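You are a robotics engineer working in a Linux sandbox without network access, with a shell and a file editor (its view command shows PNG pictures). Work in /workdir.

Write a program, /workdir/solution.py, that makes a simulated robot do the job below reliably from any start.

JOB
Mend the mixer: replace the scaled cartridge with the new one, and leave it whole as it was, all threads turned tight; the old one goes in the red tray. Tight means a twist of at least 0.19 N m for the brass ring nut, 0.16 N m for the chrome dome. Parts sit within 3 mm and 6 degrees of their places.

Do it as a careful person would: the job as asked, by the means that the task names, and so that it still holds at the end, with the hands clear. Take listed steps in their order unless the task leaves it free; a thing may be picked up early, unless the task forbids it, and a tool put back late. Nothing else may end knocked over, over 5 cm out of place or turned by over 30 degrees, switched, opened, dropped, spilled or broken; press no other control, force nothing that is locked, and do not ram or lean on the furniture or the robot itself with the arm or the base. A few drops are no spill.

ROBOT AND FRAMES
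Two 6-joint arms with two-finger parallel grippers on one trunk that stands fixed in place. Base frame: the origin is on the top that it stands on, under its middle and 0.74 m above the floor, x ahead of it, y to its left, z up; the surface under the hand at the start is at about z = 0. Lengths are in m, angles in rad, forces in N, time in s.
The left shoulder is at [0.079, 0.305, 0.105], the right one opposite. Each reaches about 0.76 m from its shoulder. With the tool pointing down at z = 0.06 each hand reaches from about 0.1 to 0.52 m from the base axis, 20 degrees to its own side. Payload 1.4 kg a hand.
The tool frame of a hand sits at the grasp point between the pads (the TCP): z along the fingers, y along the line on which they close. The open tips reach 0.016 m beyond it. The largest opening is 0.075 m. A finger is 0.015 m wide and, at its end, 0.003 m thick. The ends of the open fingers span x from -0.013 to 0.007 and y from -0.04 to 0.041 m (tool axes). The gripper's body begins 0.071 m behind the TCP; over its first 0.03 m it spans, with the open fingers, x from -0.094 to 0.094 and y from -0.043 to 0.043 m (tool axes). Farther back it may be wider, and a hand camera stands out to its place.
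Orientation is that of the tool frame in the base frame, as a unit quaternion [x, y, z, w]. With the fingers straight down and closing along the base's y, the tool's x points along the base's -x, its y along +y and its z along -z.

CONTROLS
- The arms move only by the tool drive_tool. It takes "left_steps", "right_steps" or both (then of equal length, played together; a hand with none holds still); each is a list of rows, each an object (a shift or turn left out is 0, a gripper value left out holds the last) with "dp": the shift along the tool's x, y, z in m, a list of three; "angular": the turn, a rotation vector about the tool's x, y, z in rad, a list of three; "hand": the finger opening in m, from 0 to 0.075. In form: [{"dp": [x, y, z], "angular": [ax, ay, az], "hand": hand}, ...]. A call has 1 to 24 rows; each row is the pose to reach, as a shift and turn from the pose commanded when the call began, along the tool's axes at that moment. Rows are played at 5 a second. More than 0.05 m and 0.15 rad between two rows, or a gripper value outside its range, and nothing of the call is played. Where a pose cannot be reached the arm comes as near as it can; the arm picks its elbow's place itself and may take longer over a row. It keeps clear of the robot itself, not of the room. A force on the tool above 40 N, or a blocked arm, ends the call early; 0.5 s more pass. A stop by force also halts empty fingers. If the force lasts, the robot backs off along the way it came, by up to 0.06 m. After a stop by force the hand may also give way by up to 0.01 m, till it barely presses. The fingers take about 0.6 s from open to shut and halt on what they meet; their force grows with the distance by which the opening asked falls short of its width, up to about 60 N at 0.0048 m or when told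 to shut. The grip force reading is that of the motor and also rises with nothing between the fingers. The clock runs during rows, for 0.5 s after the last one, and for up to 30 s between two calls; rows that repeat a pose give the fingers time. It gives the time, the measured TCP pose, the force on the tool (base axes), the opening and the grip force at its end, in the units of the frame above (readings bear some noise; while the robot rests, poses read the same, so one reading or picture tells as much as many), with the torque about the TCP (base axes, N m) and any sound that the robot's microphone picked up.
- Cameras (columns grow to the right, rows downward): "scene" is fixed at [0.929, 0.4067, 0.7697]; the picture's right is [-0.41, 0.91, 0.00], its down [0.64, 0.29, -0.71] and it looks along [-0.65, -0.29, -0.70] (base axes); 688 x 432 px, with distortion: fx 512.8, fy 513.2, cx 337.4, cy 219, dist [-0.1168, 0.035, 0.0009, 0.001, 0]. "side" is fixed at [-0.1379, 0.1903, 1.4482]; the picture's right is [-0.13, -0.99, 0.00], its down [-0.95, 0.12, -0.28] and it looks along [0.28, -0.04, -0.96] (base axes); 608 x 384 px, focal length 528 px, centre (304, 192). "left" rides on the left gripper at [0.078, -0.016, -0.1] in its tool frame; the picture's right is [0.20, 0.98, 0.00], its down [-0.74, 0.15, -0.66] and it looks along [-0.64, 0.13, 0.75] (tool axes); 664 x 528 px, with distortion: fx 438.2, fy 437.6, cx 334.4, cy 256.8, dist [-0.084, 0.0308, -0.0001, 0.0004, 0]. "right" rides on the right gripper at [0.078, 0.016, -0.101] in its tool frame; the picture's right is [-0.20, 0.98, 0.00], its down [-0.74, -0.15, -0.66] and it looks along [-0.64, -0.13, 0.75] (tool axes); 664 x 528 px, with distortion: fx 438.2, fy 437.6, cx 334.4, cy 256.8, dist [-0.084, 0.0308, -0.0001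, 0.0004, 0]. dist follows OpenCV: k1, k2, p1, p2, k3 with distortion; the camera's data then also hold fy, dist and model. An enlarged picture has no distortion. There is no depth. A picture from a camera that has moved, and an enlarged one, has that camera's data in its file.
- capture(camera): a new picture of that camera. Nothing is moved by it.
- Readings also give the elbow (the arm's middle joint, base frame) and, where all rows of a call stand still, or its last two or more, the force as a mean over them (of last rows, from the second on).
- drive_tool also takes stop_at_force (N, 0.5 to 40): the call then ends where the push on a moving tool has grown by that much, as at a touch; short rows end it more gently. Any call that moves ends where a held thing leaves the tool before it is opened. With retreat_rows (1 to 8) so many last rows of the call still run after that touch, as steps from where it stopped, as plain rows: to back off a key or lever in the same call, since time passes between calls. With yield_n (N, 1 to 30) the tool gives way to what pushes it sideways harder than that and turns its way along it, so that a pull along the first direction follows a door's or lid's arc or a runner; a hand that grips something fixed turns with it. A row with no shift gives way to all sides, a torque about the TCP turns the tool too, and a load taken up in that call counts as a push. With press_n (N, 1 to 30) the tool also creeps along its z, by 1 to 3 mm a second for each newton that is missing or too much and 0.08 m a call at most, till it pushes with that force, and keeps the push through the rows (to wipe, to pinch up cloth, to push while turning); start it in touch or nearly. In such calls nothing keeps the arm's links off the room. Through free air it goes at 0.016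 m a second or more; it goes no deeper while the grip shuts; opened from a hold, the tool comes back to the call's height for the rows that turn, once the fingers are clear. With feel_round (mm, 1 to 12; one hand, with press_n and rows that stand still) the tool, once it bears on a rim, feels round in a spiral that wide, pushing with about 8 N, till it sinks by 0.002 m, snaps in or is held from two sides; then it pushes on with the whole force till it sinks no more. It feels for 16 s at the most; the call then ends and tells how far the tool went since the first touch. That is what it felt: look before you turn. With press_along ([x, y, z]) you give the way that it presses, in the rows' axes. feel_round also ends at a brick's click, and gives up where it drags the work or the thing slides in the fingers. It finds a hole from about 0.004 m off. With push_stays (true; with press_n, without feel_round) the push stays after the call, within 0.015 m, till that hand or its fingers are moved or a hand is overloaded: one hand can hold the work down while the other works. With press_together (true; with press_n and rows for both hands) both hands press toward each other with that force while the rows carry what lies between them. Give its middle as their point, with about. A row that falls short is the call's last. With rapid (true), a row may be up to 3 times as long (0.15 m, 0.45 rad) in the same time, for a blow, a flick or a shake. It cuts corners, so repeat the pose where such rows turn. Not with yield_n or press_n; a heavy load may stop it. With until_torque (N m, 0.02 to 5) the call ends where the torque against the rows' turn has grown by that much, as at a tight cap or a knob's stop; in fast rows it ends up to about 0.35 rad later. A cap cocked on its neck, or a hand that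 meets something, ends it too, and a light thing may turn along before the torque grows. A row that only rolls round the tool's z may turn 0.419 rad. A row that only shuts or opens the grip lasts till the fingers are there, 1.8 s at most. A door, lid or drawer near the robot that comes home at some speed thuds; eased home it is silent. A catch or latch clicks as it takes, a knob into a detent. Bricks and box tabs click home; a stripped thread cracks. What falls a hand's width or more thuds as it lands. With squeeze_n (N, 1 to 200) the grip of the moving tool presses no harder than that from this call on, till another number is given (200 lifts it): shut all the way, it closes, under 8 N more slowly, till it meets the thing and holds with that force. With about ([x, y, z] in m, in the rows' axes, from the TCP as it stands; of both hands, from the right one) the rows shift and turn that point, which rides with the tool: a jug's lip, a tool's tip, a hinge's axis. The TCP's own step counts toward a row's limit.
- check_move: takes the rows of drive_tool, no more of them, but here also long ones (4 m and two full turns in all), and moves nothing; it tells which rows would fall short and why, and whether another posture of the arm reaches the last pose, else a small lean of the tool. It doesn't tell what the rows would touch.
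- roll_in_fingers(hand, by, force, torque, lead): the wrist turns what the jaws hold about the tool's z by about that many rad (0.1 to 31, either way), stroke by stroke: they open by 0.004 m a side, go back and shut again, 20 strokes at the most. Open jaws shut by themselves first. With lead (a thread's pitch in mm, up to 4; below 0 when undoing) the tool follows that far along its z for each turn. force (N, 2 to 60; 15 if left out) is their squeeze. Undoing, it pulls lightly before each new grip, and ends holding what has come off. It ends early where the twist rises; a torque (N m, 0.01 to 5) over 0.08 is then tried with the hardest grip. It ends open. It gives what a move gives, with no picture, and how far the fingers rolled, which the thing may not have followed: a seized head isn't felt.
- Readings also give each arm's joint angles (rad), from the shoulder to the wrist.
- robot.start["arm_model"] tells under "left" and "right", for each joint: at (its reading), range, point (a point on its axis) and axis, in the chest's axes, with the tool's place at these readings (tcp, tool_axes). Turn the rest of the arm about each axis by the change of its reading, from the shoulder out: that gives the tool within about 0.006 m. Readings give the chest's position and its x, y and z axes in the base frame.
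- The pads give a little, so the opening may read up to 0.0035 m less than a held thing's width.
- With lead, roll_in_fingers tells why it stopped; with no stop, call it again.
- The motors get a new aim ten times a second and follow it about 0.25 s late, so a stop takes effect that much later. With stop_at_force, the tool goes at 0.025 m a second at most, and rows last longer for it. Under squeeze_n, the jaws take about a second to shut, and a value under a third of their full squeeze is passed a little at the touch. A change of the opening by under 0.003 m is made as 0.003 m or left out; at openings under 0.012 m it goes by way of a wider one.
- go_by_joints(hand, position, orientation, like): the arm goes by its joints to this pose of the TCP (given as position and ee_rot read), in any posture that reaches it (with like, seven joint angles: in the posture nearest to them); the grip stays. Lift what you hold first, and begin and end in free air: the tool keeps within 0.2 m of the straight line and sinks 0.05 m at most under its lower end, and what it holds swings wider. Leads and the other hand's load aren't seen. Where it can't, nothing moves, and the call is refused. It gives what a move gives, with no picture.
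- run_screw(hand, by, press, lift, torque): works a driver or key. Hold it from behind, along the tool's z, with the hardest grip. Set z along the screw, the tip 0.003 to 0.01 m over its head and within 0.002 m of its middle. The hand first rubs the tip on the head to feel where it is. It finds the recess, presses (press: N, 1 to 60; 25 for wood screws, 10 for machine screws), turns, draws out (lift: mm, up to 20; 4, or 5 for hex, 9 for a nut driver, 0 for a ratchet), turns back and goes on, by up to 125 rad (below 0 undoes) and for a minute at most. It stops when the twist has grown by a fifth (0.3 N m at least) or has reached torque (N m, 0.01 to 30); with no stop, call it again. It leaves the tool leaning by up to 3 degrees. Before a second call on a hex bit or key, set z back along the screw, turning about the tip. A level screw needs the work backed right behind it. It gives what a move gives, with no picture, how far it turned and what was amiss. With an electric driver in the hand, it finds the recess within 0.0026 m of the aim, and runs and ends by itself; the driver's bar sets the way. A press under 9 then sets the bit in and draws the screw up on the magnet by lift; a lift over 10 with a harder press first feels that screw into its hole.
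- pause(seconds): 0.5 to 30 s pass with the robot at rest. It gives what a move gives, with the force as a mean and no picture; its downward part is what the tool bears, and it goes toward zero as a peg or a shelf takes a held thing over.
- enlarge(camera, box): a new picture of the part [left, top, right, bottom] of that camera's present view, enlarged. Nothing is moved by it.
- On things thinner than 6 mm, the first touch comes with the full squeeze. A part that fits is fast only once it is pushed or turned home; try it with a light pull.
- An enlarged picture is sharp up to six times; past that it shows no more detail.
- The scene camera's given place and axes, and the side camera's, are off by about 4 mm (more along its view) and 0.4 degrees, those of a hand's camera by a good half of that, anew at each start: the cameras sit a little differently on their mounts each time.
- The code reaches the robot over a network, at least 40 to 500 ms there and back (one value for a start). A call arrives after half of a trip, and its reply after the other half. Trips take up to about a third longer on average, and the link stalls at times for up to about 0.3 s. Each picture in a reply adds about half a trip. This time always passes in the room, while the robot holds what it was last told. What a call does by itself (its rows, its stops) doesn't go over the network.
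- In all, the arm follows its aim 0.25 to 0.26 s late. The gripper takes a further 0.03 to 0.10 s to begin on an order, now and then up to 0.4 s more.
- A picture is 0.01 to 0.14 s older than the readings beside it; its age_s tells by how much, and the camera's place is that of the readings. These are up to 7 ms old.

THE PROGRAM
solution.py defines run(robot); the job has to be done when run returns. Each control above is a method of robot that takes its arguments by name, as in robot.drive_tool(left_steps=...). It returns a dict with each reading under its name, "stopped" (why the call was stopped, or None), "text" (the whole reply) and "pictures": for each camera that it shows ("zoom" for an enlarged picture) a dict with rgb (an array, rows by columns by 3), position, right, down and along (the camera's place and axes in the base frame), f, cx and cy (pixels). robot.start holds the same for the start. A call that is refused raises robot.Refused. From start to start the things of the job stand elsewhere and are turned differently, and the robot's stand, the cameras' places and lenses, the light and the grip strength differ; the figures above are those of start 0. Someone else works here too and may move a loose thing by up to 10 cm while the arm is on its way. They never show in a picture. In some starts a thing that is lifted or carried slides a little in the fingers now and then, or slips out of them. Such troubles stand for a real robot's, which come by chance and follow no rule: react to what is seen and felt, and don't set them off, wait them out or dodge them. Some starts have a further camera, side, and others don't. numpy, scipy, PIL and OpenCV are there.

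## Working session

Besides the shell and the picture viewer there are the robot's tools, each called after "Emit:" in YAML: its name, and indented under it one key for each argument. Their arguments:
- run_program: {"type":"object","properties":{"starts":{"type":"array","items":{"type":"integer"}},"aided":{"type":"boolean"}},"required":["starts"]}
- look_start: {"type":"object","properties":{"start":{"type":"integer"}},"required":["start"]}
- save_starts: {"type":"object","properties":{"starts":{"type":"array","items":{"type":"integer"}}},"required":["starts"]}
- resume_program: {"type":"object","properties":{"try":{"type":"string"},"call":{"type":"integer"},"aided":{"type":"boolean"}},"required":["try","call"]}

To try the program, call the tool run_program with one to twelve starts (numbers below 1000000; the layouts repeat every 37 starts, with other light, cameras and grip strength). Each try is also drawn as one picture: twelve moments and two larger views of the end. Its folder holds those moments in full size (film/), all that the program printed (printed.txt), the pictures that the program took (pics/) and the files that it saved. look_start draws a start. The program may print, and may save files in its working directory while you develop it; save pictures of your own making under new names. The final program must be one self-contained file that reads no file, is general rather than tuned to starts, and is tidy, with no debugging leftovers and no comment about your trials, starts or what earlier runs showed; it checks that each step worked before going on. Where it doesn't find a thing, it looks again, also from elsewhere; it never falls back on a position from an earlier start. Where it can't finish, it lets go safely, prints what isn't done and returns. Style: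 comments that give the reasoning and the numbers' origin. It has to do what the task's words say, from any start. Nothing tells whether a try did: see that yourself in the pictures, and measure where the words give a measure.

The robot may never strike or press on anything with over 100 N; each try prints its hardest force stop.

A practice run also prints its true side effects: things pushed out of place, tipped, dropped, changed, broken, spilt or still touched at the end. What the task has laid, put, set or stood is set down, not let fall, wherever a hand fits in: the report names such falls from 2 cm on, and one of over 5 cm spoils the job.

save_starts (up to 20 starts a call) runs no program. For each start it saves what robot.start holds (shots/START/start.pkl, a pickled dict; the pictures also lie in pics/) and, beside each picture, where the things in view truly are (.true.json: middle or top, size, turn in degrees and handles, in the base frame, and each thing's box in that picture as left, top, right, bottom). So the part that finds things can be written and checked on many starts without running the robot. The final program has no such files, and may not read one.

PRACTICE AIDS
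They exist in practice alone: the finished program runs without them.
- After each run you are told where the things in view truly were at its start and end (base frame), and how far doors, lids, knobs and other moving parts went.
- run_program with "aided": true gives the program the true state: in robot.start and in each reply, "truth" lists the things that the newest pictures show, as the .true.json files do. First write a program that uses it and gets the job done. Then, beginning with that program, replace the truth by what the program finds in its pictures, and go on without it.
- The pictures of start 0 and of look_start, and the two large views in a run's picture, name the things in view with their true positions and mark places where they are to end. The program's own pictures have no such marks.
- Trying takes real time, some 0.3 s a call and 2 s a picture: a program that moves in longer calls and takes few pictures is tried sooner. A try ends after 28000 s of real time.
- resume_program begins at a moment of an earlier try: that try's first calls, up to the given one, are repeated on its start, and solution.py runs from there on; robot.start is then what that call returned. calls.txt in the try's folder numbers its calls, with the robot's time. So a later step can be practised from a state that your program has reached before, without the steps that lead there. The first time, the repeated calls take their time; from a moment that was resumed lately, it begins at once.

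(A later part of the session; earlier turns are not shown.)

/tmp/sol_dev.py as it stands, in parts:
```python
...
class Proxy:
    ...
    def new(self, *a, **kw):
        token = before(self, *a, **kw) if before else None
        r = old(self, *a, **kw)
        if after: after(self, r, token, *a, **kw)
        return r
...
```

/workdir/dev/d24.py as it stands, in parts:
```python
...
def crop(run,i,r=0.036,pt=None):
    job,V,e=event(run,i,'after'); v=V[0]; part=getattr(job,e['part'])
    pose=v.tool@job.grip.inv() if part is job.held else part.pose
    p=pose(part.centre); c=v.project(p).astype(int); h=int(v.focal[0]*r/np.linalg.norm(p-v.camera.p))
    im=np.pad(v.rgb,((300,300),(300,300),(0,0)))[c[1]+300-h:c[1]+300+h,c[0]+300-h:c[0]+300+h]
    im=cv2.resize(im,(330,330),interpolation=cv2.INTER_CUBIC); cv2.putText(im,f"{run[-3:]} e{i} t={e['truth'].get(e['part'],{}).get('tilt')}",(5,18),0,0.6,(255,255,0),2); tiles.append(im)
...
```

```bash
cd /workdir; md5sum solution.py; ls runs/055_start230; ls runs/055_start230/film; sed -n 1,5p runs/055_start230/calls.txt | cut -c1-300; cat dev/sum.py | head -40; cat dev/show.sh
```

```text
726c5c1f574a5bffe70c3660c71c3357  solution.py
calls.txt
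film
film.png
pics
printed.txt
solution.py
00_0s.png
01_51s.png
02_89s.png
03_130s.png
04_188s.png
05_328s.png
06_481s.png
07_699s.png
08_867s.png
09_1191s.png
10_1390s.png
11_1576s.png
1 1.2 s drive_tool
2 3.1 s drive_tool
3 10.9 s drive_tool
4 12.0 s drive_tool
5 12.4 s capture
"""one line of near-failure signs per start"""
import sys,glob,re,collections
for d in sorted(glob.glob(f'/workdir/runs/{sys.argv[1]}_start*')):
    try: L=open(d+'/notes.txt').read().split('\n')
    except OSError: print(d,'no notes'); continue
    picks=collections.Counter(m.group(1) for l in L if (m:=re.search(r' pick (\w+) pad',l)))
    first=next((int(l[1:4]) for l in L if '== remove lever' in l),-1)
    tries=sum(1 for l in L if (m:=re.search(r'press from mine d=\[ *(\S+) +(\S+) +(\S+?) *\].*short (\S+)',l)) and abs(float(m.group(1)))<7 and abs(float(m.group(2)))<7)
    low=[(m.group(1),m.group(2),m.group(3)) for l in L if (m:=re.search(r'e\d+ (measure\w*) (\w*) ?v\d+ (False)',l))]
    sc=[float(m.group(1)) for l in L if (m:=re.search(r'e\d+ measure \w+ v\d+ True \[(\S+?)\]',l))]
    rec=[l.split('RECOVER')[1].split(']')[0][3:].replace('a move ended early: stopped in ','').replace('(left hand): the held thing left the tool; the commanded pose is now the measured one','slip')[:50] for l in L if 'RECOVER' in l]
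    tw=[m.group(1) for l in L if (m:=re.search(r'twist (\S+)',l))]
    print(d[-8:].split('start')[-1],'survey',first,'picks',' '.join(f'{k}{v}' for k,v in picks.items()),'| presses',tries,'short',sum('fall short' in l for l in L),'exc',sum('EXC' in l for l in L),'minscore',min(sc,default=0),'recog',sum(' recognise ' in l for l in L),'tw',*tw,'| false',*[a[7:]+':'+b for a,b,c in low],'| moved',*[l.split()[3 if l[1]==' ' else 2] for l in L if 'MOVED' in l],'| rec',*rec)
#!/bin/bash
# show.sh RUN from to
awk -v a=${2:-0} -v b=${3:-9999} '{n=$0; sub(/^\[ */,"",n); n=n+0; if($0 !~ /^\[/ || (n>=a && n<=b)) print}' /workdir/runs/$1/notes.txt | grep -v "measure_held.* True\|twist\|free True\|is_clear.* True\|flank\|measure_mixer.* True\|would fall short\|torque grew" | sed 's/true [a-z]* d=/T/g; s/mine d=/M/g; s/a move ended early: stopped in//; s/(left hand): the held thing left the tool; the commanded pose is now the measured one/slip/; s/  */ /g; s/yaw=/y/g; s/tilt=/t/g' | cut -c1-${4:-170}
```

View /workdir/runs/055_start230/film.png

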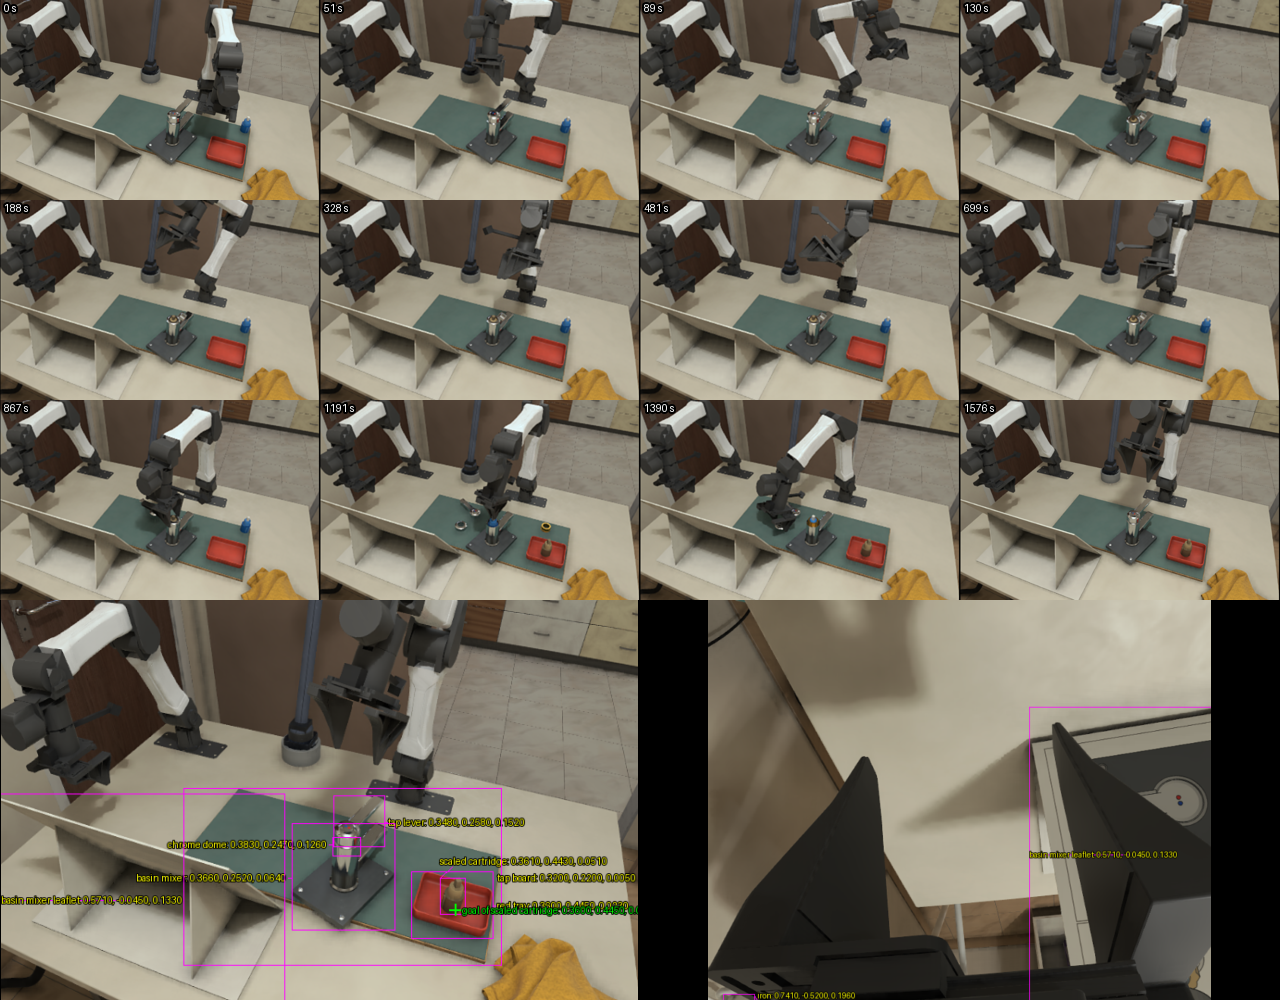

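```bash
cd /workdir; cat > dev/d80.py <<'E'
import glob
from PIL import Image, ImageDraw
ds=sorted(glob.glob('runs/055_start*'))
W,H=400,300
M=Image.new('RGB',(W*4,H*3))
for i,d in enumerate(ds):
    f=sorted(glob.glob(d+'/film/*.png'))[-1]
    im=Image.open(f).convert('RGB'); w,h=im.size
    im=im.crop((int(w*.27),int(h*.15),int(w*.87),int(h*.95))).resize((W,H),Image.LANCZOS)
    ImageDraw.Draw(im).text((4,4),d[-3:],fill=(255,255,0))
    M.paste(im,((i%4)*W,(i//4)*H))
M.save('dev/ends055.png')
M=Image.new('RGB',(1280,1800))
for i,s in enumerate((236,237,238)):
    im=Image.open(f'runs/055_start{s}/film.png').convert('RGB').crop((0,0,1280,600))
    M.paste(im,(0,600*i))
M.save('dev/slips055.png')
E
python dev/d80.py; for s in 230 236 237 238; do echo == $s; grep -v "drive_tool$\|capture$\|enlarge$\|check_move$" runs/055_start$s/calls.txt | cut -c1-160 | grep -v "torque grew" | head -12; done
```

```text
== 230
== 236
== 237
== 238
```

View /workdir/dev/ends055.png

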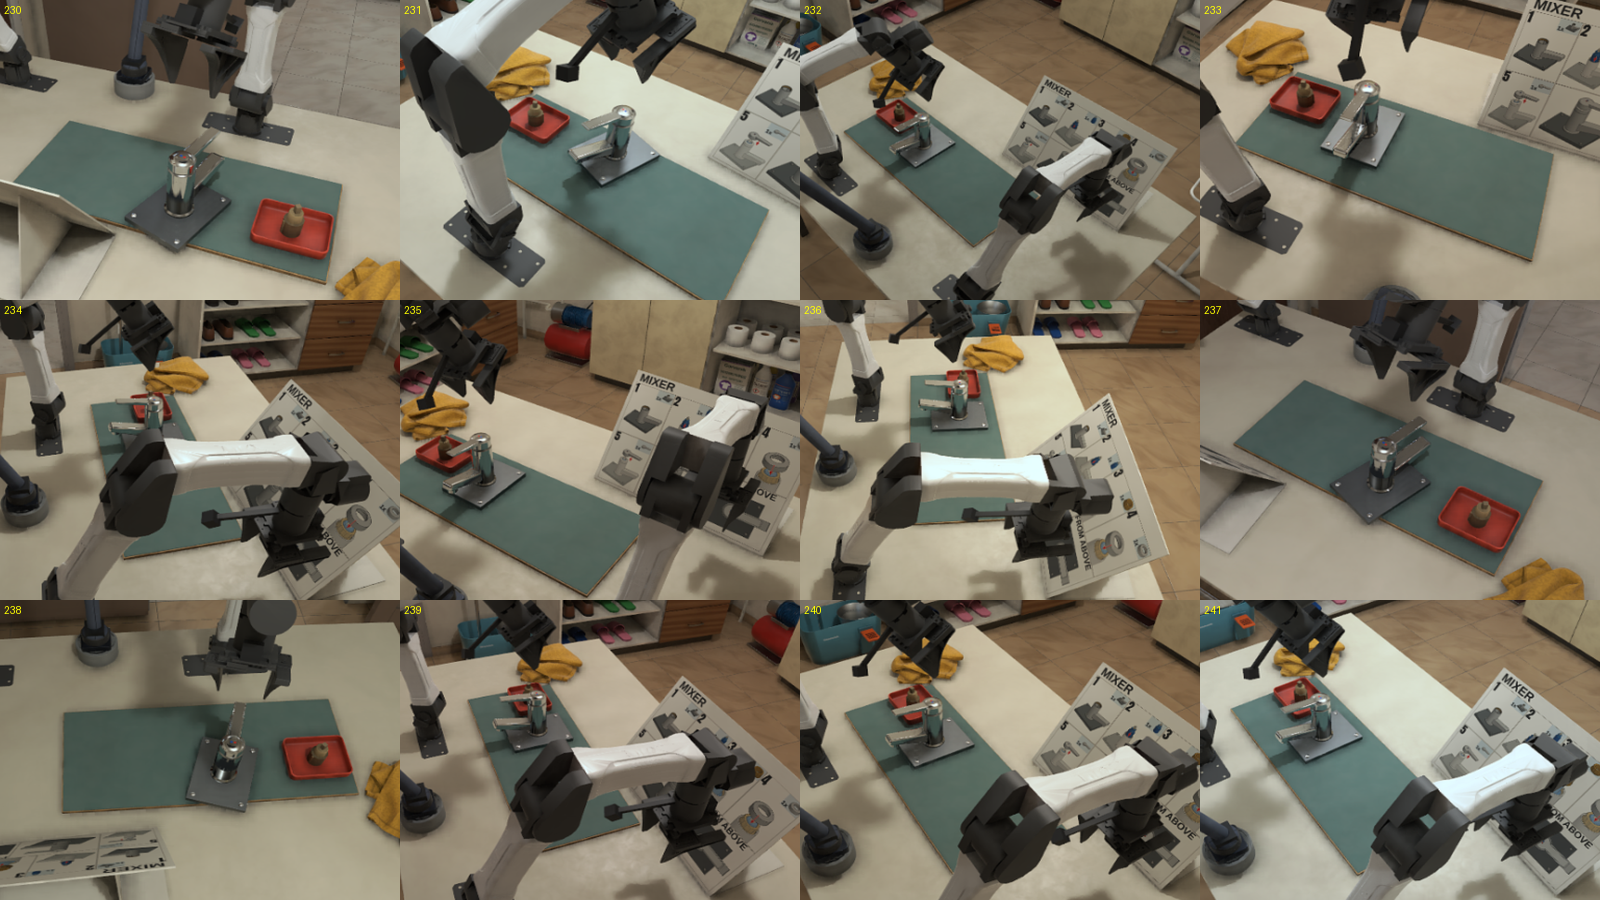

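View /workdir/dev/slips055.png

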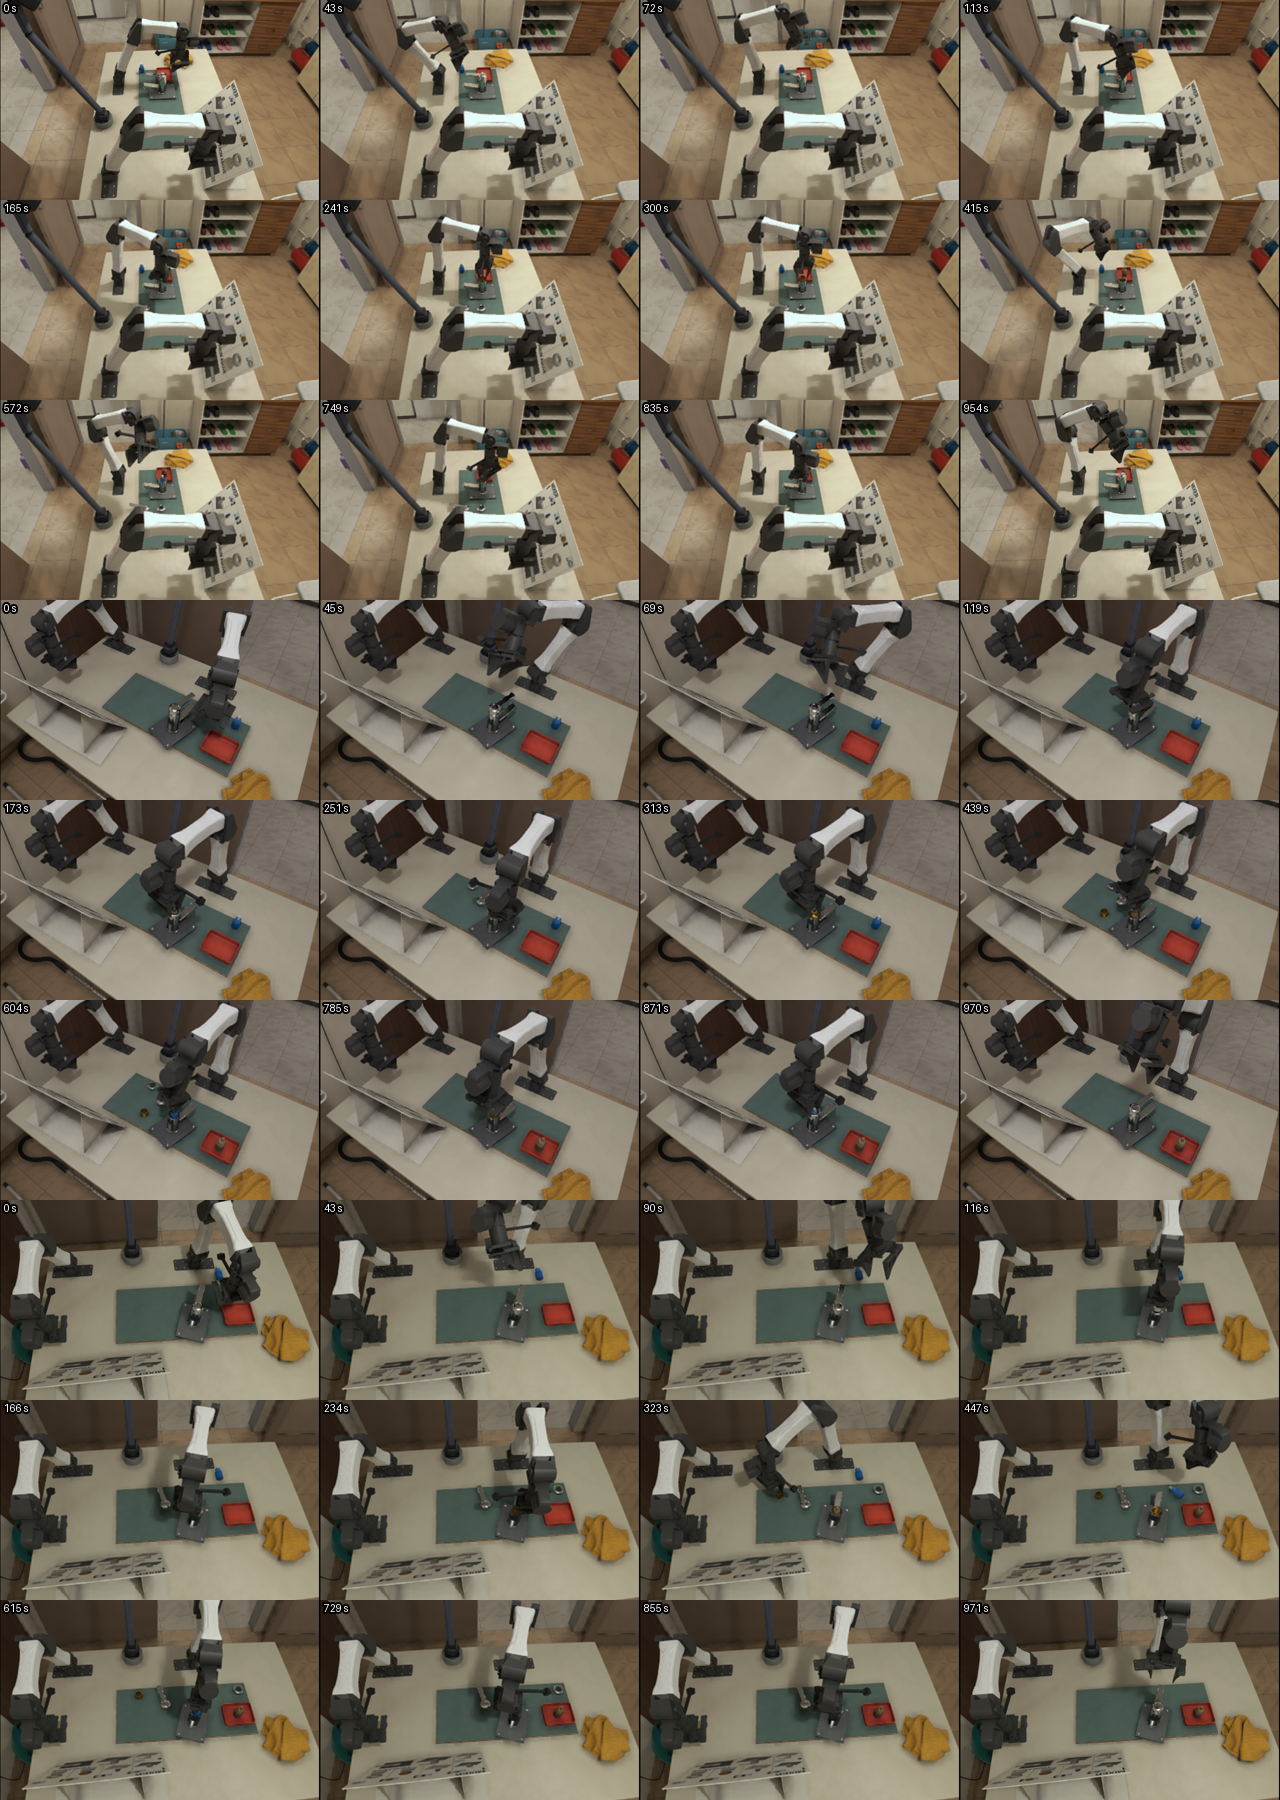

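```bash
cd /workdir; for s in 230 236 237 238; do echo == $s; ls runs/055_start$s/pics | grep png | sed 's/.png//' | tr '\n' ' ' | cut -c1-900; echo; done
cat > dev/d81.py <<'E'
import glob
from PIL import Image, ImageDraw
M=Image.new('RGB',(1500,700))
fs=sorted(glob.glob('runs/055_start230/film/*.png'))
for i,k in enumerate((2,4,5,6,7,8)):
    im=Image.open(fs[k]).convert('RGB'); w,h=im.size
    im=im.crop((int(w*.42),int(h*.45),int(w*.72),int(h*.785))).resize((500,350),Image.LANCZOS)
    ImageDraw.Draw(im).text((4,4),fs[k].split('/')[-1],fill=(255,255,0))
    M.paste(im,((i%3)*500,(i//3)*350))
M.save('dev/s230.png')
E
python dev/d81.py
```

```text
== 230
000_left 000_right 000_scene 000_side 006_left 008_left 011_left 013_left 016_left 018_left 021_left 023_left 026_left 028_left 031_left 033_left 036_left 038_left 041_left 043_left 049_zoom 053_zoom 056_zoom 063_left 078_left 080_left 082_left 085_left 087_zoom 090_zoom 092_zoom 095_zoom 097_zoom 101_zoom 104_zoom 106_zoom 108_zoom 111_zoom 113_zoom 115_zoom 120_left 122_left 125_left 127_left 129_left 131_left 133_left 136_zoom 138_zoom 140_zoom 143_zoom 146_zoom 148_zoom 151_zoom 153_zoom 155_zoom 158_zoom 160_zoom 162_zoom 165_zoom 167_zoom 170_zoom 175_left 177_left 179_left 181_left 183_zoom 186_zoom 188_zoom 191_zoom 194_zoom 196_zoom 199_zoom 201_zoom 204_zoom 207_zoom 209_zoom 212_zoom 215_zoom 218_zoom 220_zoom 222_zoom 226_zoom 228_zoom 233_left 248_left 262_left 291_left 304_left 347_left 360_left 370_left 380_left 386_zoom 390_zoom 394_zoom 398_zoom 402_zoom 407_left 422_lef

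== 236
000_left 000_right 000_scene 000_side 005_left 007_left 010_left 012_left 015_left 017_left 020_left 022_left 025_left 027_left 030_left 034_left 036_left 039_left 041_left 043_left 049_zoom 053_zoom 056_zoom 062_left 073_left 088_left 119_left 133_left 178_left 191_left 201_left 211_left 217_zoom 221_zoom 226_zoom 230_zoom 238_left 255_left 272_left 287_left 329_left 348_left 350_left 352_left 355_left 357_zoom 359_zoom 362_zoom 366_left 381_left 452_left 466_left 518_left 533_left 558_left 

== 237
000_left 000_right 000_scene 000_side 005_left 009_left 012_left 014_left 017_left 019_left 022_left 024_left 027_left 031_left 033_left 036_left 038_left 040_left 043_left 046_left 052_zoom 054_zoom 057_zoom 063_left 075_left 090_left 123_left 138_left 186_left 188_left 190_left 192_left 195_zoom 197_zoom 199_zoom 201_zoom 204_zoom 206_zoom 210_left 228_left 241_left 252_left 262_left 268_zoom 272_zoom 278_left 291_left 306_left 321_left 362_left 380_left 462_left 476_left 535_left 550_left 572_left 

== 238
000_left 000_right 000_scene 000_side 005_left 007_left 009_left 012_left 015_left 017_left 019_left 022_left 024_left 027_left 031_left 033_left 036_left 038_left 040_left 043_left 049_zoom 053_zoom 056_zoom 062_left 076_left 092_left 125_left 138_left 188_left 202_left 212_left 222_left 230_left 249_left 267_left 286_left 288_left 290_left 292_left 294_zoom 298_zoom 300_zoom 308_left 325_left 339_zoom 343_zoom 349_left 365_left 405_left 422_left 503_left 519_left 574_left 589_left 615_left 
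```

View /workdir/dev/s230.png

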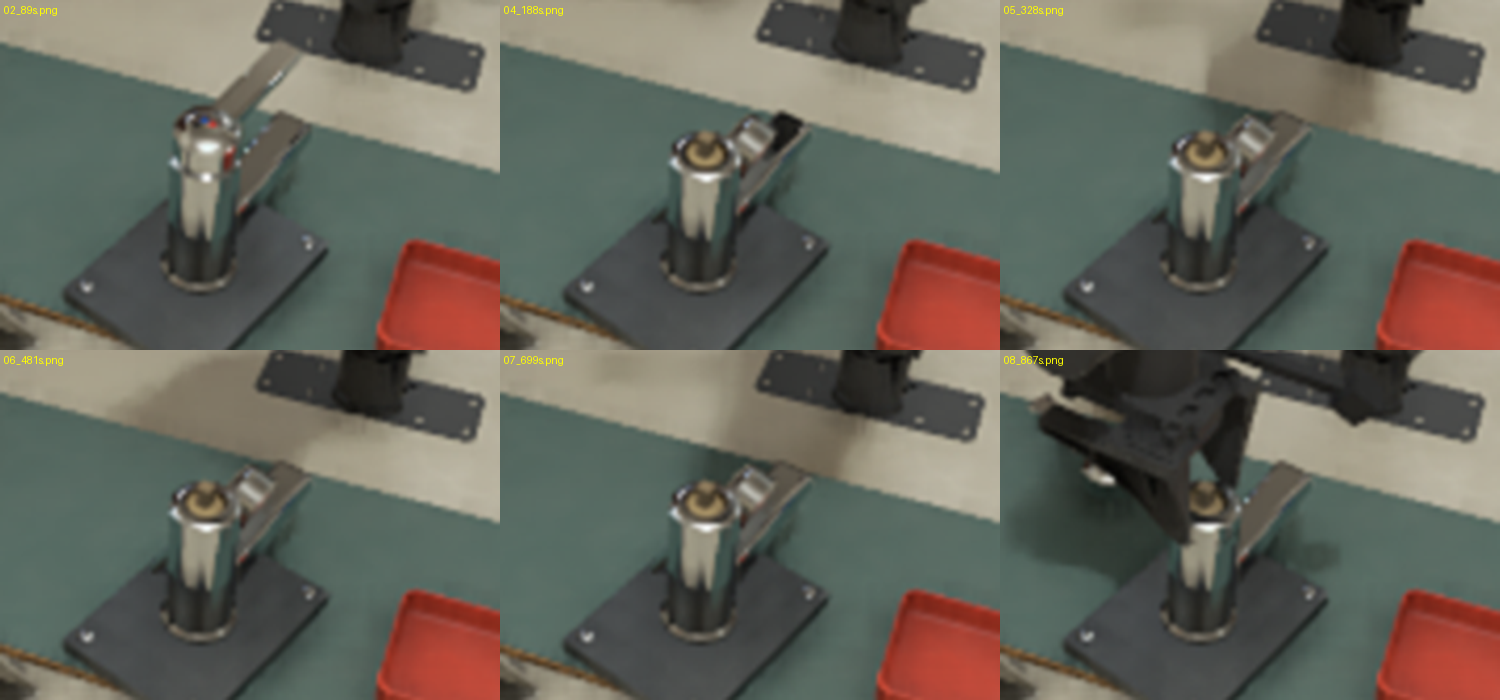

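```bash
cd /workdir; cat > dev/d82.py <<'E'
from PIL import Image, ImageDraw
rows={230:['095_zoom','222_zoom','226_zoom','228_zoom'],236:['329_left','357_zoom','359_zoom','366_left'],237:['195_zoom','201_zoom','206_zoom','210_left'],238:['267_left','294_zoom','298_zoom','308_left']}
M=Image.new('RGB',(1440,1144))
for r,(s,names) in enumerate(rows.items()):
    for c,n in enumerate(names):
        im=Image.open(f'runs/055_start{s}/pics/{n}.png').convert('RGB').resize((360,286),Image.LANCZOS)
        ImageDraw.Draw(im).text((4,4),f'{s} {n}',fill=(255,255,0))
        M.paste(im,(c*360,r*286))
M.save('dev/s4.png')
E
python dev/d82.py; cmp solution.py runs/055_start241/solution.py && echo same
```

```text
same
```

View /workdir/dev/s4.png

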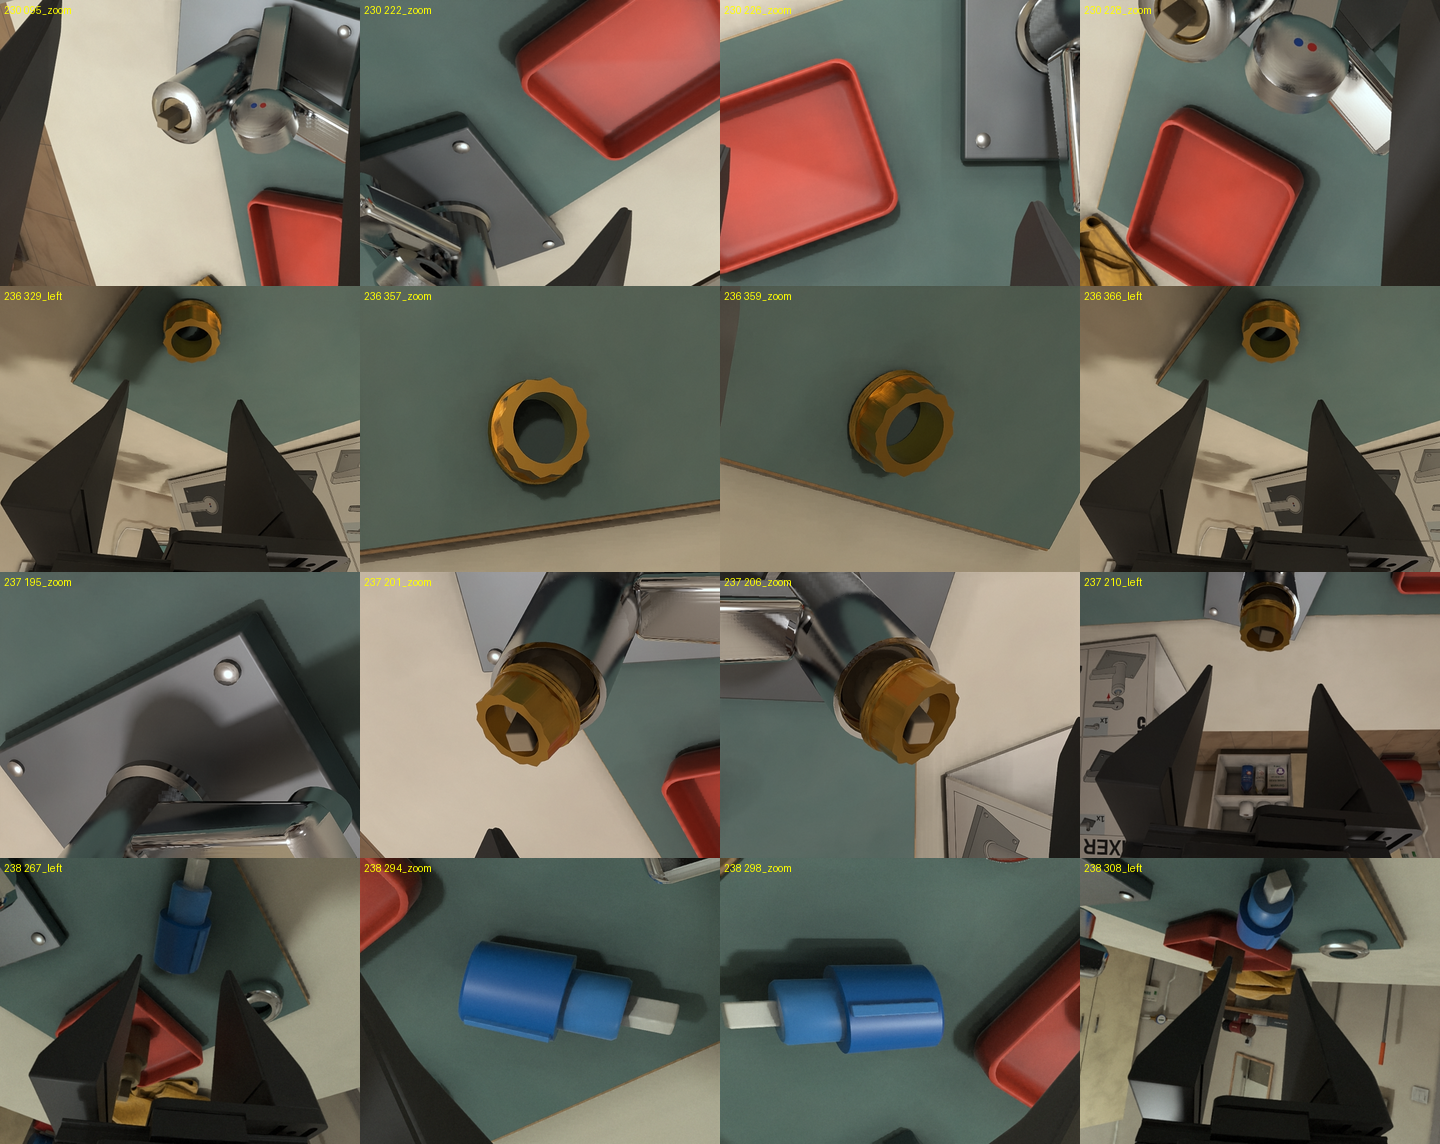

